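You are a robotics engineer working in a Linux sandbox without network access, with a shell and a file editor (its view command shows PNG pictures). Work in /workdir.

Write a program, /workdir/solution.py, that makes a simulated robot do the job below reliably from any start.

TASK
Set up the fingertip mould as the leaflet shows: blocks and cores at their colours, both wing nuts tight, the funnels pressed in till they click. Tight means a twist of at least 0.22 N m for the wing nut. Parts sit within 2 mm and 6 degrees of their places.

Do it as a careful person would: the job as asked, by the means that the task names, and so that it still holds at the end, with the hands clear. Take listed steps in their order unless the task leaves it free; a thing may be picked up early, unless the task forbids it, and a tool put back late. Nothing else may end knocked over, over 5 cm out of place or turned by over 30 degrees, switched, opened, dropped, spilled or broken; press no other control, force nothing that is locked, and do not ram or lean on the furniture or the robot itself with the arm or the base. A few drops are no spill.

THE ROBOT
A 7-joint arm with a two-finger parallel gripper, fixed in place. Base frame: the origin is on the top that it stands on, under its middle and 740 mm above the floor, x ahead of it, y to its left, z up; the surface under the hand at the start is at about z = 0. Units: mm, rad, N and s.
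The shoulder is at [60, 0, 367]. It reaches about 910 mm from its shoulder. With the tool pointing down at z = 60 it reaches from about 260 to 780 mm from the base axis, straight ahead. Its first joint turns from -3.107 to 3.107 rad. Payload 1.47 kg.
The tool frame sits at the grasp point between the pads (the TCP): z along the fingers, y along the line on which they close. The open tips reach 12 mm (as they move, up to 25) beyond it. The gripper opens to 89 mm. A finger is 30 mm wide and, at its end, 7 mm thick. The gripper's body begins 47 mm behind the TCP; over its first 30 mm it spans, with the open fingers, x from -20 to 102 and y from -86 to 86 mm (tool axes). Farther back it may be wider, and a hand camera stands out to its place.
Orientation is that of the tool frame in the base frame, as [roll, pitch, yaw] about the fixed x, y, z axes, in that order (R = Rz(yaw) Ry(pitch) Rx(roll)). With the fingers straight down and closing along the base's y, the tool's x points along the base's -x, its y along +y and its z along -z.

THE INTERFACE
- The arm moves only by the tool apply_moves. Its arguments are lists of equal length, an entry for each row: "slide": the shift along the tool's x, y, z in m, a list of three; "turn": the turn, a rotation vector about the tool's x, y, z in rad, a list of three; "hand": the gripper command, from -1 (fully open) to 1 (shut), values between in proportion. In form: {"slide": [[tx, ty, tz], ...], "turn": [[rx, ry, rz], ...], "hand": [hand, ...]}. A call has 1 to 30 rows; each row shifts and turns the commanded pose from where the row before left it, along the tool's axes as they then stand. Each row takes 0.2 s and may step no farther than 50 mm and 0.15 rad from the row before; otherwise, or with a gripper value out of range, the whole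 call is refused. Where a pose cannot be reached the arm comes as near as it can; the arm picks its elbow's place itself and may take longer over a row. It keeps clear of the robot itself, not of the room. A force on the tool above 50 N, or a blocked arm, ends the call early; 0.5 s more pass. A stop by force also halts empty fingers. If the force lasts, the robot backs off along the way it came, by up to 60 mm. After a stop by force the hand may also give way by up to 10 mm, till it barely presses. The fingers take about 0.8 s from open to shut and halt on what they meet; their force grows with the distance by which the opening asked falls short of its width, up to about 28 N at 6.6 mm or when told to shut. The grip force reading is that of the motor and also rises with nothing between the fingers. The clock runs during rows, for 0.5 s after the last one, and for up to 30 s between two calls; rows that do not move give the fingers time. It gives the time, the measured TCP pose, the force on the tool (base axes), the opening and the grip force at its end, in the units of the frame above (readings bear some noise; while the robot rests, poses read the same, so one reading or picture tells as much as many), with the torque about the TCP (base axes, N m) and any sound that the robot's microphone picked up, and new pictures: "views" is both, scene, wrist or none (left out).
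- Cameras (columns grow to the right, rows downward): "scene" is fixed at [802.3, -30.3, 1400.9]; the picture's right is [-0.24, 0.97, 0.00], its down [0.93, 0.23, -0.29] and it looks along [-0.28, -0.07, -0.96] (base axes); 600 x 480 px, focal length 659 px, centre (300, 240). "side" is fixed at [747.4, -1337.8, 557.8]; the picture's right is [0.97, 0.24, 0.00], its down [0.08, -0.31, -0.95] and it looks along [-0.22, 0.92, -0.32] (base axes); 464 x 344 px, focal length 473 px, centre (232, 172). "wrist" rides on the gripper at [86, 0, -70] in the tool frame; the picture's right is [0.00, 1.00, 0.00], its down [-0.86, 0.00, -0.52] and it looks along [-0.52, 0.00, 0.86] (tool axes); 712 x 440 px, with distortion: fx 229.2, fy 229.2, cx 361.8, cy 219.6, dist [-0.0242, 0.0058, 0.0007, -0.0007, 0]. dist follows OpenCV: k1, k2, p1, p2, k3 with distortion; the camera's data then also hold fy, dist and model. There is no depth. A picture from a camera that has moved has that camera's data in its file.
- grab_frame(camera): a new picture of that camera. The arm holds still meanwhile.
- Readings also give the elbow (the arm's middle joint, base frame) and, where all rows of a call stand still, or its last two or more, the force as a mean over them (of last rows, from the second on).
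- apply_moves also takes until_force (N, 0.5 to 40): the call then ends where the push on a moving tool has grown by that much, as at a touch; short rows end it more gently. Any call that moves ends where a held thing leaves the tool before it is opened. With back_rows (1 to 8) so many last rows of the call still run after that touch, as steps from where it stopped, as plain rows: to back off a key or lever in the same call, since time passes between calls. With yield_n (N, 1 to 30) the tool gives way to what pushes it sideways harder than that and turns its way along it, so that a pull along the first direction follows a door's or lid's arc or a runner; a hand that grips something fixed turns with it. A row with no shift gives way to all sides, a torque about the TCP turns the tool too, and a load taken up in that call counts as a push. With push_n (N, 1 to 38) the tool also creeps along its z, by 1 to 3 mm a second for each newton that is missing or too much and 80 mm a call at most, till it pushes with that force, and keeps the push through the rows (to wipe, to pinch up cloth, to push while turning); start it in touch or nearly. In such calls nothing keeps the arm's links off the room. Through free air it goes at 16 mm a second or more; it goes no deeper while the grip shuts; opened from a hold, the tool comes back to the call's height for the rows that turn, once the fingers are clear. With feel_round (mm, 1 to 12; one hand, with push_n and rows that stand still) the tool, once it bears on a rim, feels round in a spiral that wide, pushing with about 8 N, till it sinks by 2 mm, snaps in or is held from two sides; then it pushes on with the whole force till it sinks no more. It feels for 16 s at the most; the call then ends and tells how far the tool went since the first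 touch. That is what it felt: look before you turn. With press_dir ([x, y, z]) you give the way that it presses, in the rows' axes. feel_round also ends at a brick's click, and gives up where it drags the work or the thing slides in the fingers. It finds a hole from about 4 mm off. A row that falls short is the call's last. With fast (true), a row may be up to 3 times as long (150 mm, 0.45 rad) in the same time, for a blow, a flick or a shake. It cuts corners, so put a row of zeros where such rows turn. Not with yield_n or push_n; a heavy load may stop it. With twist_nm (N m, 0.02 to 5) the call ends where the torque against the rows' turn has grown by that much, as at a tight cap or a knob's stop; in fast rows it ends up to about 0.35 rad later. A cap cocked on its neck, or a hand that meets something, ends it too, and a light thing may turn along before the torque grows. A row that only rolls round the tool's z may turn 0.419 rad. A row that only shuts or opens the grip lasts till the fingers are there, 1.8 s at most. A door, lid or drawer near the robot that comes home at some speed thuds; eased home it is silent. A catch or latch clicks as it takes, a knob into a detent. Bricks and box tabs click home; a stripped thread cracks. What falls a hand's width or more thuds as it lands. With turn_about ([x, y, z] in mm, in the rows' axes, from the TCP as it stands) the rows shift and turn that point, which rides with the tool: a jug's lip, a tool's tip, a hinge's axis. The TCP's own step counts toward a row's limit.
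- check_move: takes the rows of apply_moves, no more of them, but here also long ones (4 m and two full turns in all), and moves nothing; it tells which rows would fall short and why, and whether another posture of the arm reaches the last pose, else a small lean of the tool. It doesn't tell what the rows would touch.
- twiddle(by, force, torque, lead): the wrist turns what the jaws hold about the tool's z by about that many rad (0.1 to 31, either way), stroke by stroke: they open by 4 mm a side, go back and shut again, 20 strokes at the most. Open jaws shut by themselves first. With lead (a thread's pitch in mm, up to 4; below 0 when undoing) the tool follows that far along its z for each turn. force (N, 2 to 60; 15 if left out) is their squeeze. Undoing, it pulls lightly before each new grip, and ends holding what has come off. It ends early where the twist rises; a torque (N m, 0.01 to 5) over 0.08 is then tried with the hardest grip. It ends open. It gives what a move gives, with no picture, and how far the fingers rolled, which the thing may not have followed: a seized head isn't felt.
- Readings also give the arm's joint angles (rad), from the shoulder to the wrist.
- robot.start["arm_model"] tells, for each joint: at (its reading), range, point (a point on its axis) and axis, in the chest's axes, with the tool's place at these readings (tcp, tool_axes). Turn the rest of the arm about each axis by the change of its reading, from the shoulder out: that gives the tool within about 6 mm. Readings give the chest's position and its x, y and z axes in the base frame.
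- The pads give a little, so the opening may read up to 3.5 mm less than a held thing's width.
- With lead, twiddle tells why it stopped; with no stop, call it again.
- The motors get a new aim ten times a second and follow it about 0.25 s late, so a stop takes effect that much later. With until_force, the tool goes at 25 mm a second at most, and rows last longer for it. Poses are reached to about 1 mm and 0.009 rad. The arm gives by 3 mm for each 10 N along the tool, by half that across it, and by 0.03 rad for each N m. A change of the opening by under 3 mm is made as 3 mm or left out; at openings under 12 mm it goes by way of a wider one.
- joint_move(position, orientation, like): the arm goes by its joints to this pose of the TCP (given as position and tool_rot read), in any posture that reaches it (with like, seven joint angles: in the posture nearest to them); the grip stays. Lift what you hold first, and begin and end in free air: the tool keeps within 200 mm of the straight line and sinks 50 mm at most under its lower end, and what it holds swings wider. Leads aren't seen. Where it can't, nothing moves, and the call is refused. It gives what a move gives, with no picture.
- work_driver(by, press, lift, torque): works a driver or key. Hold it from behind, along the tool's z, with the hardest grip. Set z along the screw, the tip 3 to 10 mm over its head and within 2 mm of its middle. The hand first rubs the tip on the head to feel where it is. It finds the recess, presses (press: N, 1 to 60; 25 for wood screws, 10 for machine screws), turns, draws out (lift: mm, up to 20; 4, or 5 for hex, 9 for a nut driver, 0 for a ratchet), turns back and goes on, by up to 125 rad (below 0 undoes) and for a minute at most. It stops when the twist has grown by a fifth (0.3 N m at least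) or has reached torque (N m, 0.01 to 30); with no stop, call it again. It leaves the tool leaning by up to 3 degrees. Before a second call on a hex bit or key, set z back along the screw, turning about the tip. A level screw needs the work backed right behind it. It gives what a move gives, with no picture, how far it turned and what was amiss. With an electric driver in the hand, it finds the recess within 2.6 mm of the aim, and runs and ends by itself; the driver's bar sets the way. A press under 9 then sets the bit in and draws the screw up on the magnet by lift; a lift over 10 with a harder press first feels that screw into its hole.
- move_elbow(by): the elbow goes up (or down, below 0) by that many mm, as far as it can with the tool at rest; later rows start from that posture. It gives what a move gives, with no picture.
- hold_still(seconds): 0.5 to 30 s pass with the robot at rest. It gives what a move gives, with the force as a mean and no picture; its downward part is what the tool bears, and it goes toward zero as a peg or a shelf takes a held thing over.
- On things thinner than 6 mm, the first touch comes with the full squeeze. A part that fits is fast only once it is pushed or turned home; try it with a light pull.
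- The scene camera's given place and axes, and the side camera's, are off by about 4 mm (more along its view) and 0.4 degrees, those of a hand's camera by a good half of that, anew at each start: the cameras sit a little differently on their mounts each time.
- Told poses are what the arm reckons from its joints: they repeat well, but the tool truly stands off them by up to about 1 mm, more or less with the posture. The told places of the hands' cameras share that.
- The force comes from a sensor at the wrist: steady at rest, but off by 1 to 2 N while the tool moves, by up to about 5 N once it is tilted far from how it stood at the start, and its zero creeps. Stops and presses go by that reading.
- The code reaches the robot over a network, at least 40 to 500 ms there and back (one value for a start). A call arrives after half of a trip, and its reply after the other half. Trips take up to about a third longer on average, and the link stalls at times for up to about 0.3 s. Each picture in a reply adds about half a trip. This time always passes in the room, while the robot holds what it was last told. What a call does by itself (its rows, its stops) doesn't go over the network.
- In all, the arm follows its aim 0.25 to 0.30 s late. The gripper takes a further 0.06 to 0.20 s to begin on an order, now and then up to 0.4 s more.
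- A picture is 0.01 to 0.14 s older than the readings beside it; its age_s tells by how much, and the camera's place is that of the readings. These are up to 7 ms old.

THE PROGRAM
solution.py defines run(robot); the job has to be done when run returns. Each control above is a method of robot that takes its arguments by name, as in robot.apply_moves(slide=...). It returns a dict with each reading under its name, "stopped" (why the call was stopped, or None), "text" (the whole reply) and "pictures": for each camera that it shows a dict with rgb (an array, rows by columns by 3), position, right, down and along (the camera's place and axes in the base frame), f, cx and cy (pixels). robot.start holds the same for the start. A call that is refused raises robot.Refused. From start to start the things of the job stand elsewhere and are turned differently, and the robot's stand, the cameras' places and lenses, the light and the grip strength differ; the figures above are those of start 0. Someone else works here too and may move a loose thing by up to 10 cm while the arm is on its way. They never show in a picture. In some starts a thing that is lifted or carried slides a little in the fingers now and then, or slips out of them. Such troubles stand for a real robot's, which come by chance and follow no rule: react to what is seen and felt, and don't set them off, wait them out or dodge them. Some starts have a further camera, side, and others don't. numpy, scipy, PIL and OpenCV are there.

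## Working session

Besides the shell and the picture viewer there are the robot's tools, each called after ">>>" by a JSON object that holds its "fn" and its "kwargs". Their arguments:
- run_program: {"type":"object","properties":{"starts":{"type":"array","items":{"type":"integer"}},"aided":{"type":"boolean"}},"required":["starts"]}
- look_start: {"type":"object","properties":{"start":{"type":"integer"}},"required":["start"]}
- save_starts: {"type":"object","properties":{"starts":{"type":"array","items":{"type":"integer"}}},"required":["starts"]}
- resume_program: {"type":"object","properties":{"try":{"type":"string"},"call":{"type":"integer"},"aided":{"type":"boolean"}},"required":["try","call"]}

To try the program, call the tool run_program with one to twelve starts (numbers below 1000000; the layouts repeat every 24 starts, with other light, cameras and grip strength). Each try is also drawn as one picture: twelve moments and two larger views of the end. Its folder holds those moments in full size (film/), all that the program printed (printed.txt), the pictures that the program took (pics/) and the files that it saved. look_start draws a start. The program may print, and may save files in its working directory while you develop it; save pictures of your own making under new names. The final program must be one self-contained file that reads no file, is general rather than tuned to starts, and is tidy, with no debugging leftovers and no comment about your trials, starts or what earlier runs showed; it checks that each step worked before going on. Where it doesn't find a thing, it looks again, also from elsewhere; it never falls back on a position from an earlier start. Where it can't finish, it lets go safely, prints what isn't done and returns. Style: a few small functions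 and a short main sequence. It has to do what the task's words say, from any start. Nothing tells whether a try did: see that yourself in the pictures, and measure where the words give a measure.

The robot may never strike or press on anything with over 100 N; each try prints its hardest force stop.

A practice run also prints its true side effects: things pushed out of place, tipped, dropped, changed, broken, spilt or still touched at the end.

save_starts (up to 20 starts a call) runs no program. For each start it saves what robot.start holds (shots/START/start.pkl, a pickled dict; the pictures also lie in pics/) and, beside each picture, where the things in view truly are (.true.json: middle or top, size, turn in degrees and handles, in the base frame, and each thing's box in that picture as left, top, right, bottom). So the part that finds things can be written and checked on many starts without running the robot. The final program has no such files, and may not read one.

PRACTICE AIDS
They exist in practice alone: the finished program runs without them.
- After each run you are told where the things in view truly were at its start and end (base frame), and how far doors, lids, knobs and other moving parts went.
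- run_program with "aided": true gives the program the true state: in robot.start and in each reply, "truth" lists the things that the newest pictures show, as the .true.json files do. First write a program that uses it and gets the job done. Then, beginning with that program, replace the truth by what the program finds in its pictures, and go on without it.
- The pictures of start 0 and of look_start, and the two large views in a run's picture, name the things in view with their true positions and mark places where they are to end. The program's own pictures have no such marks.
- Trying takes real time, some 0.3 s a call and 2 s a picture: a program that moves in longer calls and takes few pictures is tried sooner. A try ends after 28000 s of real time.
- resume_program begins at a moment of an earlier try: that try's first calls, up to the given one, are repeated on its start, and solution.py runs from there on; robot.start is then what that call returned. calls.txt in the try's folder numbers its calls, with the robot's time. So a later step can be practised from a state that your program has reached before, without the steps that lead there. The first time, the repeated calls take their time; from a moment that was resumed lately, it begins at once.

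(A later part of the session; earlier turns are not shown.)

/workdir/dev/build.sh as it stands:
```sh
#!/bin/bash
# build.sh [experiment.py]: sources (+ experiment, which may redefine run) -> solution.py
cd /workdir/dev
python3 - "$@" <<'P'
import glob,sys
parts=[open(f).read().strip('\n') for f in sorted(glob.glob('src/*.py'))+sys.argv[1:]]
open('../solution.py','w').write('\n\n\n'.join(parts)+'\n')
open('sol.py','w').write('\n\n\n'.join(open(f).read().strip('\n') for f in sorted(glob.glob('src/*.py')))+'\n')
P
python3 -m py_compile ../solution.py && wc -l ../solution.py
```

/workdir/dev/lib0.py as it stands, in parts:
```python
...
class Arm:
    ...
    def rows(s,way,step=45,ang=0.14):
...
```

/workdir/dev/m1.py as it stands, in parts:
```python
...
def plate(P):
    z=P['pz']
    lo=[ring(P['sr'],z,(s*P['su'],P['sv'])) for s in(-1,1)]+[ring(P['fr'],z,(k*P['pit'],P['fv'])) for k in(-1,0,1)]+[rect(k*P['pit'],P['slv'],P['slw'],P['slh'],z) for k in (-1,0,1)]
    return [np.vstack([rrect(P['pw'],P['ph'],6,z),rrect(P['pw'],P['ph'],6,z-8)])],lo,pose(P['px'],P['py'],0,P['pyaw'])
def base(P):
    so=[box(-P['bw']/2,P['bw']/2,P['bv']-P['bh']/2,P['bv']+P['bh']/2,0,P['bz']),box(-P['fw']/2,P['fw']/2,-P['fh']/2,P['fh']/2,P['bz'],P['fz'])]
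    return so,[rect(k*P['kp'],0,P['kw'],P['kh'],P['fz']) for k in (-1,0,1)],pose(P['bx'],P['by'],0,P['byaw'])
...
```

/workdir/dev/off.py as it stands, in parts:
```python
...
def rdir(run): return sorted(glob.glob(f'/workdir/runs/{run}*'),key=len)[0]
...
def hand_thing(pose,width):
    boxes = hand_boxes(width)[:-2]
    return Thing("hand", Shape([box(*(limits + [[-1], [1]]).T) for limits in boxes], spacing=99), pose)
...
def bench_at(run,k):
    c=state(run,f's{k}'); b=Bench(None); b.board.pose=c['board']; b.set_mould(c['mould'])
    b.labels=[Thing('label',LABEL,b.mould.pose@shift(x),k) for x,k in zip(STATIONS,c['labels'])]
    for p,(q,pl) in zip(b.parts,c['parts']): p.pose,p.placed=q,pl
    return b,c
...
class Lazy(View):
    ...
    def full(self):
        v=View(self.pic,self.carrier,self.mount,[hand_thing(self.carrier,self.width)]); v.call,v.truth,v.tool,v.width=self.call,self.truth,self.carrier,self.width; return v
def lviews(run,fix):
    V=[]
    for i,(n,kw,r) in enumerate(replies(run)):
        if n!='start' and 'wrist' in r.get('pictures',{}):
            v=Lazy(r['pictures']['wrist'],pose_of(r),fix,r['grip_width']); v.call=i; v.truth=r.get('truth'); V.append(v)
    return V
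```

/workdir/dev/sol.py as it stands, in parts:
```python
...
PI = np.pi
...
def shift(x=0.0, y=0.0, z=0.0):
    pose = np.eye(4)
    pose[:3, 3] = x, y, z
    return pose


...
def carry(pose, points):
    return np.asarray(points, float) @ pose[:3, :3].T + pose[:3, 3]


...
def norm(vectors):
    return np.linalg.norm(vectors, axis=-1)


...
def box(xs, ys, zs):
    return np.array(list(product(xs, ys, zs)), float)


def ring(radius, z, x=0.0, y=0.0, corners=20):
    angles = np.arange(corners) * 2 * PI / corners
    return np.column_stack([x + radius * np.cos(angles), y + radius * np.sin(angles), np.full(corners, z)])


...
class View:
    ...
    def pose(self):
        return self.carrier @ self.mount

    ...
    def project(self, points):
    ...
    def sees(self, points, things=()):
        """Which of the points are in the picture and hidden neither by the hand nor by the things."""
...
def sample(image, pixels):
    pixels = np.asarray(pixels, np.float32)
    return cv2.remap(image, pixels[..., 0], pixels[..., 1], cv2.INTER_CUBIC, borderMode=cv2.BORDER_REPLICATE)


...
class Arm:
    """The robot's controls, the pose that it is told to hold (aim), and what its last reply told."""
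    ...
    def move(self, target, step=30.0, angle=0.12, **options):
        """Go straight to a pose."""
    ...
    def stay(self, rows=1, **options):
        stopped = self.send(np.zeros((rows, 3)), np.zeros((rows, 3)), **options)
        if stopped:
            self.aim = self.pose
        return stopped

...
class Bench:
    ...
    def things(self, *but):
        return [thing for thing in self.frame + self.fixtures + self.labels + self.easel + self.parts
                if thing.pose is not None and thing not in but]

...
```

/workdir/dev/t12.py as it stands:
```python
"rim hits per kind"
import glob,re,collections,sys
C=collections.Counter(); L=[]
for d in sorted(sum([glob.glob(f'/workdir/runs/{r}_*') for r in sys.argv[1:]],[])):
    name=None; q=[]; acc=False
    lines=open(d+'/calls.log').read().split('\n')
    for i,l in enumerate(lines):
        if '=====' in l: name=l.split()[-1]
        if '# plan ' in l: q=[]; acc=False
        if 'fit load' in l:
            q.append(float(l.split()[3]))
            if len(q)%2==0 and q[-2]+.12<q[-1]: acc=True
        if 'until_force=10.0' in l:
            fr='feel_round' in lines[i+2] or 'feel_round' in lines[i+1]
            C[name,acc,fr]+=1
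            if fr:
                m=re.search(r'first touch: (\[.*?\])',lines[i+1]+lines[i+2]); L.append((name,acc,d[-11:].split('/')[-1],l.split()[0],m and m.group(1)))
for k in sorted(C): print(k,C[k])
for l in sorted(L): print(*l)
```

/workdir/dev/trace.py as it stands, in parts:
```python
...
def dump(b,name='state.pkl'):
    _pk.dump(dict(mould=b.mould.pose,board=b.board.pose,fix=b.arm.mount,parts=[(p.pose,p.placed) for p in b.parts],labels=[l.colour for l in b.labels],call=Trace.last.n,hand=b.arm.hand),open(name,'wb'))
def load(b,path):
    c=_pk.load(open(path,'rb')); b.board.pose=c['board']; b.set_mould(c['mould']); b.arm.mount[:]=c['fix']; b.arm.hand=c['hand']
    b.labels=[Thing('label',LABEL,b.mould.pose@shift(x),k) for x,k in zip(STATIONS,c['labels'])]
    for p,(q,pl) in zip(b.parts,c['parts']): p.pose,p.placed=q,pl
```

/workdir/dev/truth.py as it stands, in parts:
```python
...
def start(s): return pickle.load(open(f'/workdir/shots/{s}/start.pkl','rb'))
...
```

```bash
cd /workdir/dev; cat > e8.py <<'E'
import pickle
def run(robot):
    robot.start["pictures"]=robot.grab_frame(camera="wrist")["pictures"]; arm=Arm(robot); arm.hand=1.0; base=shift(303.3,79.6,79.6); base[:3,:3]=arm.pose[:3,:3]
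    rng=np.random.default_rng(1); out=[]
    def state():
        arm.stay(views='wrist'); return [(t['centre'],t.get('tilt')) for t in arm.reply['truth'] if t['name'] in('core plate','finger core') and t['centre'][2]>40]
    arm.move(shift(z=33)@arm.pose,step=10)
    for k in range(240):
        d=rng.uniform(-1.6,1.6,2)
        arm.move(shift(*d,33)@base); p0=arm.pose[:3,3]-base[:3,3]
        s=arm.move(shift(*d,23)@base,step=1.5,until_force=3)
        out.append((d,p0,arm.pose[:3,3]-base[:3,3],arm.force,s,arm.reply.get('heard')))
        if arm.reply.get('heard') or (s and 'passe' in s): print(k,out[-1])
        arm.move(shift(*d,33)@base)
        if k%40==39:
            st=state(); print(k,st)
            if len(st)<3: break
    pickle.dump((base,out),open('touch.pkl','wb'))
E
./build.sh e8.py
```

```text
1733 ../solution.py
```

>>> {"fn": "resume_program", "kwargs": {"try": "033_start20", "call": 175, "aided": true}}

```text
start 20: the program ran to its end; ended at 1364 s after 728 calls; force stops 0; side effects: ft core yellow is still touched; picture: runs/042_start20/film.png
truly, at the start (base frame, mm): cavity block middle [162.0, 274.0, 18.0], turned -96.0 degrees; finger core middle [231.0, 209.0, 21.0], turned 60.0 degrees; cavity block middle [247.0, 461.0, 18.0], turned -84.0 degrees; finger core middle [490.0, 357.0, 21.0], turned -19.0 degrees; cavity block middle [159.0, 136.0, 18.0], turned 13.0 degrees; finger core middle [368.0, 365.0, 7.0], turned -93.0 degrees; core plate middle [425.0, 280.0, 16.0], turned -90.0 degrees; keeper bar middle [425.0, -120.0, 17.0], turned -90.0 degrees; wing nut middle [188.0, -86.0, 9.0], turned -98.0 degrees; wing nut middle [224.0, -219.0, 9.0], turned 168.0 degrees; pouring funnel middle [370.0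, -116.0, 11.0], turned -10.0 degrees; pouring funnel middle [304.0, -156.0, 19.0], turned 174.0 degrees; pouring funnel middle [361.0, -326.0, 11.0], turned -116.0 degrees; leaflet middle [576.0, 81.0, 133.0], turned -91.0 degrees
truly, at the end (base frame, mm): cavity block middle [310.0, 140.0, 26.0], turned -90.0 degrees; finger core middle [303.0, 140.0, 43.0], turned 89.0 degrees; cavity block middle [310.0, 80.0, 26.0], turned 90.0 degrees; finger core middle [306.0, 80.0, 93.0], turned -90.0 degrees; cavity block middle [310.0, 20.0, 26.0], turned 90.0 degrees; finger core middle [368.0, 365.0, 7.0], turned -93.0 degrees; core plate middle [310.0, 80.0, 48.0], turned -90.0 degrees; keeper bar middle [425.0, -120.0, 17.0], turned -90.0 degrees; wing nut middle [188.0, -86.0, 9.0], turned -98.0 degrees; wing nut middle [224.0, -219.0, 9.0], turned 168.0 degrees; pouring funnel middle [370.0, -116.0, 11.0], turned -10.0 degrees; pouring funnel middle [304.0, -156.0, 19.0], turned 174.0 degrees; pouring funnel middle [361.0, -326.0, 11.0], turned -116.0 degrees; leaflet middle [576.0, 81.0, 133.0], turned -91.0 degrees
39 [([302.0, 140.0, 43.0], 0), ([302.0, 82.0, 76.0], 1), ([309.0, 80.0, 48.0], 0)]
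79 [([303.0, 140.0, 43.0], 0), ([306.0, 81.0, 93.0], 4), ([310.0, 80.0, 48.0], 0)]
119 [([303.0, 140.0, 43.0], 0), ([308.0, 78.0, 92.0], 4), ([310.0, 80.0, 48.0], 0)]
159 [([303.0, 140.0, 43.0], 0), ([305.0, 79.0, 92.0], 4), ([310.0, 80.0, 48.0], 0)]
199 [([303.0, 140.0, 43.0], 0), ([306.0, 79.0, 92.0], 4), ([310.0, 80.0, 48.0], 0)]
239 [([303.0, 140.0, 43.0], 0), ([306.0, 80.0, 93.0], 4), ([310.0, 80.0, 48.0], 0)]
```

```bash
cd /workdir/dev; cat > t9.py <<'E'
import pickle,numpy as np
np.set_printoptions(precision=1,suppress=True,linewidth=160)
base,out=pickle.load(open('/workdir/runs/042_start20/touch.pkl','rb'))
for k,(d,p0,p1,f,s,h) in enumerate(out[:60]): print(k,d,p0,p1,f,bool(s))
E
python3 t9.py
```

```text
0 [0.  1.4] [-0.1  1.8 33.4] [ 1.   1.9 30.1] [ 0.4 -0.5  1.4] True
1 [-1.1  1.4] [-0.6  1.6 33. ] [-0.5  1.6 30.2] [ 0.2 -0.3  0.9] True
2 [-0.6 -0.2] [-0.5  0.1 33. ] [-0.5  0.  23. ] [ 0.3 -0.3  0.5] False
3 [ 1.  -0.3] [ 0.8  0.4 33. ] [ 1.   0.2 29.1] [ 0.2 -0.6  1. ] True
4 [ 0.2 -1.5] [ 0.2 -0.5 33.3] [ 0.1 -0.5 28.8] [ 0.  -0.5  0.6] True
5 [0.8 0.1] [ 0.5  0.2 33.1] [ 0.8  0.2 29.2] [ 0.2 -0.6  0.7] True
6 [-0.5  0.9] [-1.   1.5 32.7] [-0.3  0.9 29.4] [ 0.2 -0.5  0.8] True
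7 [-0.6 -0.1] [-0.9  0.  32.8] [-0.5  0.1 28.5] [ 0.6 -0.4  0.3] True
8 [-1.2 -0.3] [-2.1  0.  33. ] [-2.  -0.2 30. ] [ 0.  -0.6  0.7] True
9 [-0.9 -0.8] [-1.  -0.5 32.8] [-0.7 -0.4 26.9] [ 1.2 -0.5  0.4] True
10 [ 0.8 -0.7] [ 0.1 -0.3 33.1] [ 0.1 -0.8 28.8] [ 0.2 -0.8  1. ] True
11 [-0.   1.5] [-0.9  1.4 34.2] [-0.4  1.5 29.8] [ 0.3 -0.7  0.9] True
12 [1.5 0.7] [ 0.5  0.9 32.6] [ 0.6  1.  29.3] [ 0.2 -0.9  0.8] True
13 [ 0.1 -0.7] [-0.4 -0.8 33.4] [-0.3 -0.5 28.5] [ 0.4 -0.6  0.5] True
14 [-1.1  1.5] [-1.8  1.7 33. ] [-1.8  1.9 30. ] [ 0.4 -0.6  1.1] True
15 [ 0.1 -1.2] [-0.9 -0.4 32.7] [-0.4 -0.5 23.2] [0.7 0.2 0.7] False
16 [0.4 0.9] [-0.5  1.7 33.5] [-0.7  1.6 29.6] [ 0.4 -0.9  1. ] True
17 [0.4 1.3] [-0.5  1.6 33.2] [ 0.   1.8 29.9] [ 0.5 -0.8  2.2] True
18 [-1.5  0.1] [-2.2  0.3 32.8] [-2.2  0.4 30. ] [ 0.3 -0.7  0.9] True
19 [-0.1 -1.4] [-1.1 -1.4 32.4] [-0.3 -1.  29. ] [ 0.6 -0.2  0.8] True
20 [0.5 1.1] [-0.5  1.3 33.1] [-0.2  1.1 29.4] [ 0.7 -0.9  0.9] True
21 [ 0.3 -0.8] [-0.7  0.3 33. ] [-0.3 -0.4 23.9] [ 0.9 -0.5  0.7] False
22 [1.1 0. ] [ 0.4  0.2 33.7] [ 0.4  0.4 23.5] [ 0.3 -0.5  0.7] False
23 [0.  0.8] [-1.1  0.8 33.5] [-0.6  0.7 28.9] [ 0.7 -0.7  0.9] True
24 [-1.1  1. ] [-2.   1.5 33.4] [-1.6  1.5 29.8] [ 0.5 -0.6  1.1] True
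25 [0.6 0.9] [-0.4  1.5 33.1] [-0.7  1.7 29.9] [ 0.5 -0.5  1. ] True
26 [-1.  1.] [-1.9  1.5 32.5] [-1.6  1.5 29.7] [ 0.7 -0.3  0.8] True
27 [-1.  -1.3] [-2.1 -0.8 32.6] [-1.7 -0.6 29.7] [ 0.5 -0.4  0.9] True
28 [1.1 1.2] [-0.1  2.1 33. ] [ 0.8  1.2 29.5] [ 0.3 -0.5  0.8] True
29 [ 1.2 -0.1] [-0.1  0.4 32.8] [ 0.   0.5 23.2] [ 0.6 -0.5  0.5] False
30 [-0.7 -1.6] [-1.3 -1.4 33.4] [-1.1 -1.  29.2] [ 0.4 -0.3  0.9] True
31 [0.5 0.7] [-0.4  1.4 33. ] [-0.5  0.8 28.7] [ 0.4 -0.5  0.9] True
32 [ 1.1 -0.7] [-0.2 -0.7 33.1] [-0.2 -0.5 28.6] [ 0.4 -0.4  0.5] True
33 [-0.9  0.4] [-1.8  1.1 32.9] [-2.2  0.9 29.5] [ 0.4 -0.6  0.9] True
34 [1.  1.5] [-0.5  1.1 32.6] [-0.2  2.  29.5] [ 0.4 -0.4  0.6] True
35 [-1.1 -0.1] [-3.  -0.3 32.8] [-2.7 -0.1 29.4] [ 0.  -0.7  1.8] True
36 [ 1.3 -0.2] [-0.3 -0.1 33. ] [-0.1 -0.1 23.4] [ 0.4 -0.4  0.3] False
37 [ 0.3 -1.5] [-2.  -1.4 32.7] [-1.6 -1.7 29.6] [ 0.3 -0.3  0.4] True
38 [0.6 1.3] [-0.7  1.9 32.5] [-1.   1.4 29.8] [ 0.4 -0.6  0.8] True
39 [1.  1.2] [-0.9  1.6 32.5] [-0.5  1.8 29.4] [ 0.5 -0.5  0.4] True
40 [ 0.5 -0.8] [-1.  -0.8 32.7] [-0.7 -0.2 25.5] [ 1.8  0.1 -0.3] True
41 [ 0.9 -0.9] [-1.9 -0.7 33. ] [-0.4 -0.7 24. ] [2.2 0.5 1.1] False
42 [ 1.1 -1.4] [-1.1 -1.7 32.8] [-0.4 -0.7 29.2] [ 0.2 -0.2  0.6] True
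43 [ 1.  -1.1] [-0.6 -0.9 33.3] [-0.3 -0.6 28.9] [ 0.5 -0.1  0.6] True
44 [-0.4 -0.6] [-2.1 -1.  33.1] [-2.1 -0.5 30. ] [ 0.1 -0.4  0.8] True
45 [ 0.6 -1. ] [-1.5 -1.  32.9] [-0.9 -0.8 29.1] [ 0.9 -0.1  0.8] True
46 [-0.3 -1.6] [-2.1 -1.5 33. ] [-2.3 -1.2 30. ] [ 0.2 -0.7  0.9] True
47 [-0.8 -0.3] [-2.8  0.4 32.9] [-2.8  0.2 30. ] [ 0.6 -0.6  1. ] True
48 [-1.3  0.4] [-3.6  0.7 32.7] [-4.   0.9 29.9] [ 0.5 -0.4  0.9] True
49 [-0.4  0.7] [-2.   1.2 32.8] [-2.6  1.1 29.9] [ 0.4 -0.8  1.2] True
50 [ 0.5 -0.2] [-1.5  0.6 32.7] [-2.   0.5 30. ] [ 0.3 -0.7  0.9] True
51 [1.2 0.4] [-0.5  0.7 32.8] [-0.6  0.5 29. ] [ 0.7 -0.6  0.7] True
52 [ 1.  -0.5] [-1.2 -0.5 32.7] [-0.4 -0.5 23.7] [ 2.4 -0.3  1. ] False
53 [ 0.1 -1. ] [-2.1 -1.  32.8] [-2.  -0.6 29.7] [ 0.5 -0.6  0.9] True
54 [ 1.6 -0.8] [-0.5 -0.4 33.1] [-0.2 -0.1 23.1] [ 0.6 -0.5  0.5] False
55 [-0.8 -1.4] [-2.5 -1.3 32.8] [-2.7 -1.2 29.9] [ 0.4 -0.6  1. ] True
56 [-0.8  0.8] [-2.4  0.8 32.9] [-2.2  1.1 29.9] [ 0.3 -0.5  0.7] True
57 [ 0.6 -1.2] [-1.  -1.  32.8] [-0.9 -0.7 28.9] [ 0.6 -0.3  0.7] True
58 [-0.4 -0.3] [-2.  -0.1 33.2] [-1.8  0.1 29.4] [ 2.1 -0.2  1.2] True
59 [ 0.5 -0.1] [-1.   0.3 32.8] [-1.3  0.5 23. ] [ 0.3 -0.4  0.4] False
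```

```bash
cd /workdir/dev; cat > t9.py <<'E'
import pickle,numpy as np
np.set_printoptions(precision=1,suppress=True,linewidth=160)
base,out=pickle.load(open('/workdir/runs/042_start20/touch.pkl','rb'))
for k,(d,p0,p1,f,s,h) in enumerate(out):
    if 60<=k<80 or k%20==0 and k>=80: print(k,d,p0,p1,f,s and s[:60])
print(sum(bool(o[4]) for o in out))
E
python3 t9.py
```

```text
60 [0.3 1.1] [-2.   1.3 32.6] [-1.6  1.2 22.6] [ 0.4 -0.3  0.4] None
61 [ 0.7 -0.4] [-1.2 -0.3 32.6] [-1.2  0.1 22.6] [ 0.3 -0.2  0.5] None
62 [-0.2 -0.4] [-1.4 -0.3 32.4] [-2.5  0.  22.9] [ 0.4 -0.4  0.7] None
63 [-1.2 -0.9] [-3.  -0.9 32.8] [-3.6 -0.7 22.6] [ 0.4 -0.4  0.5] None
64 [-0.7 -0.6] [-2.4  0.2 33.1] [-2.4 -0.3 22.8] [ 0.6 -0.4  0.5] None
65 [-0.6  0.2] [-2.   0.3 32.2] [-2.1  0.7 22.6] [ 0.5 -0.5  0.5] None
66 [1.5 0.9] [-0.8  1.  33.2] [-0.3  1.2 23. ] [ 0.4 -0.5  0.5] None
67 [0.9 0.8] [-0.7  1.3 32.8] [-0.8  1.4 23.3] [ 0.4 -0.4  0.3] None
68 [0.3 1.3] [-1.6  1.9 32.4] [-1.1  2.  22.5] [ 0.4 -0.2  0.5] None
69 [0.6 0. ] [-1.1  0.2 32.5] [-1.6  0.4 22.5] [ 0.2 -0.4  0.3] None
70 [-1.4 -0. ] [-3.5  0.  32.8] [-3.   0.2 22.9] [ 0.4 -0.2  0.3] None
71 [-0.9 -1.2] [-3.4 -0.6 33. ] [-3.  -0.6 22.8] [ 0.4 -0.3  0.4] None
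72 [0.  0.9] [-1.8  1.  33.2] [-2.   1.2 23.5] [ 0.3 -0.3  0.2] None
73 [-0.7  0.9] [-2.2  1.1 32.3] [-2.4  1.3 22.7] [ 0.4 -0.4  0.5] None
74 [ 0.1 -1.1] [-1.5 -0.9 32.4] [-1.6 -0.6 22.1] [ 0.3 -0.4  0.4] None
75 [ 1.5 -0.3] [-0.6  0.2 32.1] [-0.4  0.1 22.3] [ 0.3 -0.4  0.4] None
76 [-0.7  1.1] [-2.1  1.4 32.5] [-2.6  1.8 22.6] [ 0.6 -0.2  0.5] None
77 [-1.2  0.7] [-2.9  1.6 32.9] [-3.3  1.3 22.9] [ 0.4 -0.4  0.4] None
78 [-1.  -0.3] [-3.1 -0.4 32.5] [-2.9  0.  22.7] [ 0.4 -0.5  0.3] None
79 [-0.9  1.1] [-3.2  1.2 32.8] [-2.8  1.3 21.9] [ 0.5 -0.5  0.4] None
80 [-0.4  1.5] [-2.1  1.9 32.5] [-2.1  1.8 22.9] [ 0.3 -0.6  0.4] None
100 [ 0.2 -0.4] [-1.5  0.  32.2] [-1.6 -0.1 22.6] [ 0.6 -0.5  0.6] None
120 [-1.2 -0.4] [-2.4 -0.1 32.3] [-2.6  0.  23.1] [ 0.8 -0.9  0.7] None
140 [-0.1 -1.3] [-2.  -1.3 32.1] [-1.8 -0.6 22.7] [ 0.9 -0.8  0.5] None
160 [-0.9 -1.2] [-3.3 -1.1 32.1] [-3.4 -0.6 22.5] [ 0.8 -1.1  0.4] None
180 [ 1.1 -1.4] [-0.8 -1.4 32.2] [-0.6 -1.1 23.1] [ 0.6 -1.1  0.1] None
200 [1.4 1.5] [-0.2  1.6 32.2] [-0.5  1.1 22.6] [ 0.5 -1.1  0.1] None
220 [-1.2  0.2] [-2.8  0.5 32.3] [-2.7  0.7 22.2] [ 0.6 -0.9  0.1] None
50
```

```bash
cd /workdir/dev; python3 t12.py 031 032 033 041 | grep -v "^funnel"
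```

```text
('bar', False, False) 18
('bar', False, True) 2
('bar', True, False) 1
('block', False, False) 63
('block', False, True) 5
('block', True, False) 6
('block', True, True) 7
('core', False, False) 35
('core', False, True) 22
('core', True, False) 8
('core', True, True) 15
('funnel', False, False) 21
('funnel', False, True) 16
('funnel', True, False) 3
('funnel', True, True) 2
('nut', False, False) 20
('nut', True, False) 8
('nut', True, True) 1
('plate', False, False) 22
('plate', True, False) 2
bar False 031_start20 215 [-0.9, 0.9, -0.5]
bar False 033_start1 245 [0.6, 0.5, -24.8]
block False 031_start20 39 [0.0, -0.6, 0.1]
block False 041_start10 40 [-0.6, 0.1, 0.1]
block False 041_start14 96 [-1.4, 0.3, -10.4]
block False 041_start6 153 [5.1, -11.7, -9.1]
block False 041_start6 84 [-3.5, 4.8, -1.3]
block True 032_start12 91 [-2.2, -0.4, -0.7]
block True 032_start12 98 [-0.9, 3.9, -4.1]
block True 032_start4 78 [-0.9, 0.1, 0.4]
block True 032_start4 85 [-1.7, 0.5, 1.5]
block True 032_start4 91 [-2.6, 3.9, 2.2]
block True 041_start6 91 [0.0, 0.4, -0.2]
block True 041_start6 98 [0.4, 0.6, -0.3]
core False 031_start20 168 [-2.5, -0.4, -30.0]
core False 031_start20 192 [-1.3, 0.9, 0.0]
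core False 032_start0 163 [-1.0, 0.3, 0.0]
core False 032_start0 187 [-5.2, 4.5, -11.2]
core False 032_start0 540 [-0.6, -0.1, -0.2]
core False 032_start12 173 [-2.2, 0.9, -0.2]
core False 032_start12 198 [-0.2, -0.4, -29.5]
core False 032_start16 142 [-1.4, 1.5, -0.1]
core False 032_start2 164 [-1.1, 0.5, -1.0]
core False 032_start20 189 [-0.2, 0.7, 0.3]
core False 032_start9 135 [-0.5, -1.1, -29.7]
core False 032_start9 159 [-1.0, 0.8, 0.0]
core False 032_start9 182 [-0.3, 0.3, -28.9]
core False 033_start2 148 [0.1, 0.0, -28.9]
core False 033_start2 279 [-1.0, 0.5, -24.0]
core False 033_start20 222 [-2.7, 0.5, -29.8]
core False 033_start20 282 [-3.9, -0.3, -30.0]
core False 033_start20 312 [-4.1, 0.8, -29.7]
core False 033_start20 452 [-2.6, 0.2, -28.9]
core False 041_start14 148 [-1.0, 0.7, 0.0]
core False 041_start5 177 [-1.0, 1.5, 0.2]
core False 041_start7 185 [-0.6, 0.1, -20.9]
core True 032_start0 453 [0.2, -0.5, -0.4]
core True 032_start1 142 [-2.4, 1.9, -28.9]
core True 032_start1 166 [-0.8, 2.7, -23.4]
core True 032_start2 139 [-0.7, -0.1, 0.0]
core True 032_start20 162 [-1.1, 2.0, -9.9]
core True 032_start4 190 [-0.8, 0.2, -29.1]
core True 033_start20 197 [-5.1, 0.6, -30.2]
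core True 033_start20 249 [-5.4, 6.8, -0.1]
core True 033_start20 256 [-3.7, 0.9, -31.4]
core True 033_start20 337 [-4.7, -0.4, -30.0]
core True 033_start20 373 [-1.3, 0.5, 0.3]
core True 033_start20 399 [-1.0, 0.3, -29.1]
core True 033_start20 425 [-4.3, 0.4, -29.6]
core True 041_start11 167 [-1.9, 0.1, -16.1]
core True 041_start11 192 [-1.7, 0.9, -22.1]
nut True 032_start12 270 [0.4, -2.2, -7.5]
```

```bash
cd /workdir/dev; cat > e8.py <<'E'
import pickle
def run(robot):
    robot.start["pictures"]=robot.grab_frame(camera="wrist")["pictures"]; arm=Arm(robot); arm.hand=1.0; base=shift(303.1,79.6,79.6); base[:3,:3]=arm.pose[:3,:3]
    rng=np.random.default_rng(2); out=[]
    arm.move(shift(z=33)@arm.pose,step=10)
    for k in range(44):
        a=rng.uniform(0,2*PI); d=rng.uniform(0.7,2.0)*np.array([np.cos(a),np.sin(a)])
        arm.move(shift(*d,33)@base); p0=arm.pose[:3,3]-base[:3,3]; f0=arm.force; rows=[]
        for z in (28.5,27,25.5,24):
            arm.move(shift(*d,z)@base,step=1.5); p=arm.pose[:3,3]-base[:3,3]; rows.append((p,arm.force-f0))
            if p[2]<27.6: break
        out.append((d,p0,rows))
        arm.move(shift(*d,33)@base)
    pickle.dump((base,out),open('touch.pkl','wb'))
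E
./build.sh e8.py
```

```text
1729 ../solution.py
```

>>> {"fn": "resume_program", "kwargs": {"try": "033_start20", "call": 175, "aided": true}}

```text
start 20: the program ran to its end; ended at 652 s after 222 calls; force stops 0; side effects: ft core yellow is still touched; picture: runs/043_start20/film.png
truly, at the start (base frame, mm): cavity block middle [162.0, 274.0, 18.0], turned -96.0 degrees; finger core middle [231.0, 209.0, 21.0], turned 60.0 degrees; cavity block middle [247.0, 461.0, 18.0], turned -84.0 degrees; finger core middle [490.0, 357.0, 21.0], turned -19.0 degrees; cavity block middle [159.0, 136.0, 18.0], turned 13.0 degrees; finger core middle [368.0, 365.0, 7.0], turned -93.0 degrees; core plate middle [425.0, 280.0, 16.0], turned -90.0 degrees; keeper bar middle [425.0, -120.0, 17.0], turned -90.0 degrees; wing nut middle [188.0, -86.0, 9.0], turned -98.0 degrees; wing nut middle [224.0, -219.0, 9.0], turned 168.0 degrees; pouring funnel middle [370.0, -116.0, 11.0], turned -10.0 degrees; pouring funnel middle [304.0, -156.0, 19.0], turned 174.0 degrees; pouring funnel middle [361.0, -326.0, 11.0], turned -116.0 degrees; leaflet middle [576.0, 81.0, 133.0], turned -91.0 degrees
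truly, at the end (base frame, mm): cavity block middle [310.0, 140.0, 26.0], turned -90.0 degrees; finger core middle [302.0, 140.0, 43.0], turned 90.0 degrees; cavity block middle [310.0, 80.0, 26.0], turned 90.0 degrees; finger core middle [302.0, 80.0, 74.0], turned -90.0 degrees; cavity block middle [310.0, 20.0, 26.0], turned 90.0 degrees; finger core middle [368.0, 365.0, 7.0], turned -93.0 degrees; core plate middle [309.0, 80.0, 48.0], turned -90.0 degrees; keeper bar middle [425.0, -120.0, 17.0], turned -90.0 degrees; wing nut middle [188.0, -86.0, 9.0], turned -98.0 degrees; wing nut middle [224.0, -219.0, 9.0], turned 168.0 degrees; pouring funnel middle [370.0, -116.0, 11.0], turned -10.0 degrees; pouring funnel middle [304.0, -156.0, 19.0], turned 174.0 degrees; pouring funnel middle [361.0, -326.0, 11.0], turned -116.0 degrees; leaflet middle [576.0, 81.0, 133.0], turned -91.0 degrees
```

```bash
cd /workdir/dev; cat > t9.py <<'E'
import pickle,numpy as np
base,out=pickle.load(open('/workdir/runs/043_start20/touch.pkl','rb'))
s=lambda v:','.join('%.1f'%x for x in v)
for k,(d,p0,rows) in enumerate(out): print(k,s(d),'|',' | '.join(s(p)+' F'+s(f) for p,f in rows))
E
python3 t9.py
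```

```text
0 -0.1,1.1 | 0.8,1.9,30.1 F-0.4,0.0,2.9 | 1.0,1.6,30.1 F-2.4,1.1,9.1 | 1.1,1.8,30.1 F-2.1,-0.5,11.7 | 1.4,1.9,29.7 F-4.0,-1.3,18.2
1 0.3,-0.8 | 0.7,-0.2,28.1 F0.0,0.0,0.1 | 0.8,0.0,27.4 F-0.1,-0.1,0.0
2 -1.3,-1.0 | -0.1,-0.2,28.9 F0.8,-0.1,1.2 | -0.3,-0.4,27.0 F2.6,-0.6,0.5
3 0.3,0.7 | 0.8,0.9,29.4 F0.3,-1.9,3.4 | 1.0,0.8,29.3 F-1.6,-0.9,6.5 | 0.9,0.9,29.2 F-2.5,-3.0,12.5 | 0.9,0.8,29.2 F-3.2,-3.5,15.5
4 -0.2,1.5 | -0.2,2.3,30.1 F-1.7,-0.5,6.5 | 0.0,2.3,30.1 F-2.6,-0.7,9.8 | 0.5,2.2,30.0 F-4.5,-1.3,16.3 | 0.8,2.1,30.0 F-4.7,0.0,18.5
5 -0.8,-0.3 | -0.2,-0.1,27.9 F0.3,0.1,0.0 | -0.3,-0.1,26.9 F0.2,0.1,-0.1
6 -1.4,0.6 | -1.9,1.0,30.0 F-2.0,-0.5,6.7 | -1.7,1.0,30.0 F-2.8,-0.8,9.9 | -1.1,1.2,30.1 F-4.6,-1.5,16.4 | -0.8,1.2,30.0 F-5.3,-1.8,19.4
7 -1.3,0.7 | -0.8,1.2,29.6 F-0.8,-1.3,4.9 | -0.5,1.0,29.2 F-0.7,-3.3,8.3 | -0.3,0.9,29.1 F-1.8,-3.6,11.9 | -0.2,0.9,24.1 F2.1,-1.3,1.0
8 1.6,-0.3 | 1.5,-0.1,29.3 F-2.1,-0.2,6.5 | 1.3,0.0,29.0 F-3.2,0.0,9.7 | 1.2,0.1,28.9 F-4.1,-0.3,13.3 | 0.8,-0.1,22.5 F0.7,0.4,-0.5
9 -0.7,0.6 | 0.5,0.8,28.9 F0.7,0.3,2.8 | 0.7,0.9,28.8 F-0.6,-2.9,9.2 | -0.1,1.0,24.8 F0.7,-0.7,0.6
10 -0.8,1.1 | -0.2,1.3,29.0 F-0.9,-1.6,5.3 | 0.0,1.2,25.9 F0.8,-1.2,0.2
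11 1.3,-1.1 | 1.6,-0.6,29.6 F-1.7,0.3,6.4 | 1.6,-0.5,29.5 F-3.0,0.1,9.9 | 1.7,-0.4,29.4 F-4.7,-0.5,15.6 | 1.7,-0.2,29.3 F-5.8,-0.7,19.2
12 -0.8,1.7 | 0.2,2.3,29.9 F-2.2,-0.7,6.6 | 0.1,2.3,29.9 F-2.2,-1.0,11.8 | 0.4,2.3,29.9 F-4.4,-1.8,18.3 | 0.6,2.4,29.9 F-4.8,-1.8,21.1
13 -1.6,0.3 | -1.0,0.8,29.9 F-1.7,0.5,6.4 | -0.6,0.9,29.8 F-4.0,-1.0,13.3 | -0.3,0.7,25.1 F2.8,0.0,0.8
14 0.7,0.5 | 1.0,0.9,28.6 F-1.8,-0.6,6.3 | 1.0,0.8,28.6 F-3.0,-0.9,10.2 | 1.0,0.8,28.5 F-4.2,-1.0,13.8 | 1.1,0.7,28.4 F-6.2,-1.5,20.3
15 0.6,1.8 | 1.3,2.1,29.7 F-2.7,-0.8,9.9 | 1.3,2.3,29.7 F-2.6,-2.6,12.5 | 1.5,2.2,29.6 F-4.0,-1.5,18.3 | 1.8,2.4,29.7 F-5.1,-3.4,21.9
16 -0.8,-1.6 | 0.5,-0.7,28.9 F-1.2,2.2,5.4 | 0.0,-1.0,25.8 F0.9,2.0,0.3
17 -0.8,-1.0 | -0.3,-0.1,27.1 F0.9,0.2,0.1
18 -1.5,-0.2 | -1.2,0.0,29.7 F-2.9,-1.0,9.8 | -0.9,0.0,29.7 F-4.0,-1.1,13.2 | -0.5,0.2,29.6 F-5.5,-1.8,19.2 | -0.1,0.3,22.6 F2.5,0.8,0.7
19 0.8,-1.0 | 1.1,-0.5,28.4 F-2.0,-0.4,6.4 | 1.1,-0.4,28.3 F-3.1,-0.6,10.4 | 1.1,-0.3,23.7 F0.2,0.0,0.0
20 1.2,-0.9 | 1.5,-0.3,26.0 F0.1,0.2,0.2
21 0.6,-1.2 | 1.0,-0.8,26.3 F0.0,0.2,0.3
22 -0.4,-1.1 | 0.0,-0.7,26.4 F0.8,0.7,0.3
23 -1.0,-0.1 | -0.2,0.0,28.5 F0.4,-1.4,4.0 | 0.0,0.1,28.4 F-1.0,-3.2,8.9 | -0.3,0.4,24.2 F2.5,-0.9,0.6
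24 0.6,0.4 | 0.9,0.6,28.5 F-1.5,-1.2,6.1 | 1.0,0.6,28.5 F-3.0,-1.2,9.9 | 1.1,0.5,28.4 F-5.1,-1.5,16.7 | 1.2,0.6,21.5 F0.2,-0.2,0.0
25 -0.4,-1.2 | 0.3,-0.3,28.5 F-1.4,1.9,5.4 | 0.0,-0.8,25.2 F0.3,1.1,0.0
26 1.4,-1.1 | 1.1,-0.3,26.2 F0.2,-0.2,0.0
27 -1.5,1.3 | -1.2,1.8,29.5 F-2.8,-1.3,9.8 | -0.9,1.9,29.5 F-4.7,-1.8,16.4 | -0.7,2.0,29.5 F-5.9,-2.0,19.5 | -0.6,1.9,29.6 F-6.0,-2.3,24.5
28 -1.4,-0.9 | -1.1,0.1,29.5 F-3.0,-0.8,9.9 | -0.8,0.0,29.5 F-4.2,1.3,15.3 | -0.5,-0.2,29.4 F-5.2,1.1,18.5 | 1.1,0.0,28.8 F1.7,-0.1,4.3
29 -0.8,0.5 | -0.4,1.2,29.0 F-2.6,-0.9,10.0 | -0.1,1.2,29.0 F-3.5,-1.0,13.2 | 0.1,1.2,28.8 F-4.6,0.6,18.8 | 0.4,1.3,28.7 F-4.1,-1.2,21.4
30 0.4,0.8 | 1.2,0.7,28.0 F-0.6,-2.5,6.4 | 1.3,0.6,27.9 F-1.0,-3.2,9.2 | 1.6,1.2,23.5 F1.9,-1.5,1.2
31 -0.7,-0.5 | 0.1,0.3,28.5 F-1.3,-2.4,9.5 | 0.2,0.3,28.5 F-1.7,-1.0,11.9 | 0.4,0.3,28.5 F-3.3,-1.1,18.5 | 0.9,0.2,28.7 F-4.1,-1.5,21.3
32 1.8,0.2 | 2.0,1.0,25.8 F0.7,-0.9,0.5
33 1.0,0.8 | 1.4,1.2,27.8 F-0.9,-1.7,6.1 | 1.8,1.0,24.7 F1.3,-2.2,1.2
34 -1.5,0.1 | -1.2,1.0,28.7 F-2.4,-1.1,9.7 | -1.0,1.0,28.7 F-2.9,0.9,12.3 | -0.6,1.1,28.5 F-4.9,0.6,18.7 | -0.4,1.1,28.4 F-4.3,-1.8,21.4
35 -1.9,-0.0 | -1.6,0.2,28.6 F-2.7,-0.5,10.0 | -1.6,0.4,28.6 F-2.3,-2.4,12.6 | -1.1,0.6,28.5 F-4.2,-3.0,18.9 | -0.5,0.7,28.5 F-4.4,-1.2,21.3
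36 0.0,-1.4 | 0.3,-0.8,28.5 F-2.6,-0.9,10.1 | 0.5,-0.8,28.5 F-3.6,-1.0,13.4 | 0.8,-0.8,28.5 F-4.8,0.9,19.2 | 1.2,-0.6,28.4 F-4.1,-1.3,21.3
37 -1.0,-0.9 | -0.7,-0.4,28.3 F-2.7,-0.9,9.7 | -0.4,-0.3,28.2 F-3.7,-1.1,13.0 | -0.1,-0.2,28.4 F-4.6,0.9,17.6 | 0.3,-0.1,28.3 F-4.1,-0.8,20.7
38 1.0,-0.2 | 1.6,0.7,28.0 F-1.8,1.5,9.1 | 1.9,0.6,27.9 F-2.6,1.4,12.3 | 2.5,0.3,23.1 F2.7,0.2,0.8
39 -0.5,-1.3 | -0.1,-0.3,28.3 F-2.2,-1.0,9.9 | 0.2,-0.4,28.3 F-2.6,1.1,12.3 | 0.6,-0.5,28.1 F-3.0,-1.6,18.2 | 1.1,-0.4,28.0 F-3.5,-2.1,21.0
40 1.0,0.3 | 1.5,0.8,27.7 F-2.3,-0.4,9.9 | 1.9,0.8,27.6 F-3.1,-0.2,13.0 | 2.4,0.4,23.4 F2.7,-0.5,0.6
41 1.5,-0.8 | 2.5,0.4,25.7 F2.4,-0.8,0.7
42 1.1,0.1 | 1.7,0.2,28.0 F-2.2,-1.1,9.8 | 1.8,0.5,28.0 F-1.8,-2.8,12.4 | 2.5,0.8,22.6 F2.6,0.0,0.9
43 1.8,0.1 | 1.7,0.3,27.9 F-2.3,-0.9,9.7 | 2.1,0.4,27.8 F-3.0,-1.0,13.1 | 2.8,0.4,22.2 F2.3,0.2,0.7
```

```bash
cd /workdir/dev; cat > t9.py <<'E'
from off import *
def rel(self):
    log=np.log(cv2.GaussianBlur(self.rgb, (0, 0), 0.6) + 4)
    spots = np.array([[x, y, 0] for x in range(150, 800, 12) for y in range(-650, 500, 12)], float)
    spots = sample(log, self.project(spots[self.sees(spots)])[None])[0]
    warmth = spots[:, 0] - spots[:, 2]
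    spots, warmth = spots[spots[:, 1] > 4.2], warmth[spots[:, 1] > 4.2]
    levels = np.arange(-0.1, 0.7, 0.01)
    usual = levels[np.argmax((abs(warmth - levels[:, None]) < 0.04).sum(1) * (levels + 0.15) ** 2)]
    return log-np.median(spots[np.argsort(abs(warmth - usual))[:len(spots) // 8 + 1]], 0)
def stat(L,v,P,things):
    P=P[v.sees(P,things)]
    if len(P)<4: return '   -   '
    c=sample(L,v.project(P)[None])[0]; return '%.2f/%.2f'%(np.median(c[:,2]-c[:,0]),np.median(c.mean(1)))
for run in ['041_start%d'%s for s in (3,5,6,7,10,13,14)]+['033_start1','033_start2','032_start0','032_start12']:
    k=max(int(f.split('/s')[-1][:-4]) for f in glob.glob(rdir(run)+'/s[0-9]*.pkl')); b,c=bench_at(run,k); f=b.funnels[0]
    V=[v for v in lviews(run,c['fix']) if v.call>c['call']-50 and v.call<c['call']+30]
    V=sorted(V,key=lambda v:norm(v.eye-f.middle))[:3]; row=[]
    for v in V:
        v=v.full(); L=rel(v); T=b.things()
        row.append('rim '+stat(L,v,carry(f.pose,ring(12.3,57)),T)+' cup '+stat(L,v,carry(f.pose,ring(13.6,49)),T)+' plate '+stat(L,v,carry(b.plate.pose,box([-90,-80,-30,30,80,90],[-22,18,22],[8.1])),T))
    print(run[4:],' | '.join(row))
E
python3 t9.py
```

```text
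start3 rim 0.21/0.28 cup 0.16/-0.07 plate 0.22/-0.37 | rim 0.21/0.26 cup 0.15/-0.07 plate 0.21/-0.40 | rim 0.20/0.25 cup 0.16/0.01 plate 0.26/-0.19
start5 rim 0.19/0.24 cup 0.14/-0.20 plate 0.20/-0.43 | rim 0.18/0.24 cup 0.15/-0.02 plate 0.24/-0.12 | rim 0.20/0.27 cup 0.17/0.03 plate 0.25/-0.17
start6 rim    -    cup    -    plate 0.23/-0.09 | rim 0.17/0.02 cup 0.10/-0.29 plate 0.24/-0.15 | rim 0.20/0.28 cup 0.13/-0.00 plate 0.21/-0.32
start7 rim 0.21/0.25 cup 0.15/-0.11 plate    -    | rim 0.22/0.27 cup 0.16/-0.05 plate 0.29/0.22 | rim 0.19/0.16 cup 0.15/-0.06 plate 0.22/-0.34
start10 rim 0.21/0.14 cup 0.13/-0.24 plate 0.28/-0.01 | rim 0.21/0.21 cup 0.17/-0.07 plate 0.28/0.09 | rim 0.22/0.31 cup 0.15/0.04 plate 0.27/0.26
start13 rim -0.01/0.04 cup -0.02/0.33 plate 0.10/-0.01 | rim 0.22/0.19 cup 0.18/0.02 plate 0.27/0.08 | rim 0.22/0.21 cup 0.14/-0.06 plate 0.25/0.08
start14 rim 0.22/0.28 cup 0.17/-0.11 plate 0.28/-0.11 | rim 0.23/0.37 cup 0.17/0.02 plate 0.28/0.03 | rim    -    cup    -    plate    -   
start1 rim 0.21/0.25 cup 0.14/-0.04 plate    -    | rim 0.20/0.24 cup 0.15/-0.03 plate 0.27/-0.04 | rim    -    cup    -    plate    -   
start2 rim    -    cup    -    plate    -    | rim    -    cup    -    plate 0.27/-0.18 | rim    -    cup    -    plate    -   
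start0 rim 0.20/-0.05 cup 0.11/-0.21 plate 0.27/-0.06 | rim 0.22/0.08 cup 0.13/-0.01 plate 0.28/-0.07 | rim 0.22/0.28 cup 0.16/-0.05 plate 0.28/0.06
start12 rim 0.21/0.09 cup 0.14/-0.02 plate 0.28/0.17 | rim 0.21/0.26 cup 0.14/-0.04 plate 0.27/0.35 | rim 0.20/0.25 cup 0.17/-0.03 plate 0.27/0.32
```

```bash
cd /workdir/dev; cat > t9.py <<'E'
from off import *
def usual(self):
    rgb=np.asarray(self.pic['rgb'],np.float32); self.hand=[hand_thing(self.carrier,self.width)]
    log=np.log(cv2.GaussianBlur(rgb, (0, 0), 0.6) + 4)
    spots = np.array([[x, y, 0] for x in range(150, 800, 12) for y in range(-650, 500, 12)], float)
    if not self.sees(spots).any(): return -1,0
    spots = sample(log, self.project(spots[self.sees(spots)])[None])[0]
    warmth = spots[:, 0] - spots[:, 2]
    spots, warmth = spots[spots[:, 1] > 4.2], warmth[spots[:, 1] > 4.2]
    levels = np.arange(-0.1, 0.7, 0.01)
    u=levels[np.argmax((abs(warmth - levels[:, None]) < 0.04).sum(1) * (levels + 0.15) ** 2)]
    r=np.median(spots[np.argsort(abs(warmth - u))[:len(spots) // 8 + 1]], 0)
    return u,r.mean()
for run in ['041_start%d'%s for s in (3,5,6,7,10,11,13,14)]:
    V=lviews(run,state(run,'s1')['fix'])[:170]; U=np.array([usual(v) for v in V]); m=np.median(U,0)
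    print(run,len(V),m,np.percentile(U[:,0],[5,95]),np.percentile(U[:,1],[5,95]),[(v.call,round(u[0],2),round(u[1],1)) for v,u in zip(V,U.tolist()) if abs(u[0]-m[0])>.05])
E
python3 t9.py
```

```text
041_start3 166 [0.25  5.136] [0.23 0.26] [5.007 5.214] []
041_start5 117 [0.22  5.047] [0.198 0.23 ] [4.918 5.152] [(277, 0.16, 5.1)]
041_start6 145 [0.54  4.951] [0.51 0.56] [4.833 5.06 ] [(316, 0.37, 5.0)]
041_start7 117 [0.26  5.012] [0.24 0.28] [4.91 5.13] [(252, 0.31, 4.9), (582, -1.0, 0.0)]
041_start10 151 [0.26  5.166] [0.24  0.275] [5.057 5.252] []
041_start11 170 [0.23 4.92] [0.21 0.24] [4.833 5.014] []
041_start13 170 [0.39  5.134] [0.37 0.4 ] [5.034 5.222] [(274, 0.34, 5.2), (486, 0.34, 5.2), (535, 0.22, 4.9)]
041_start14 137 [0.29  5.136] [0.27 0.31] [5.035 5.237] []
```

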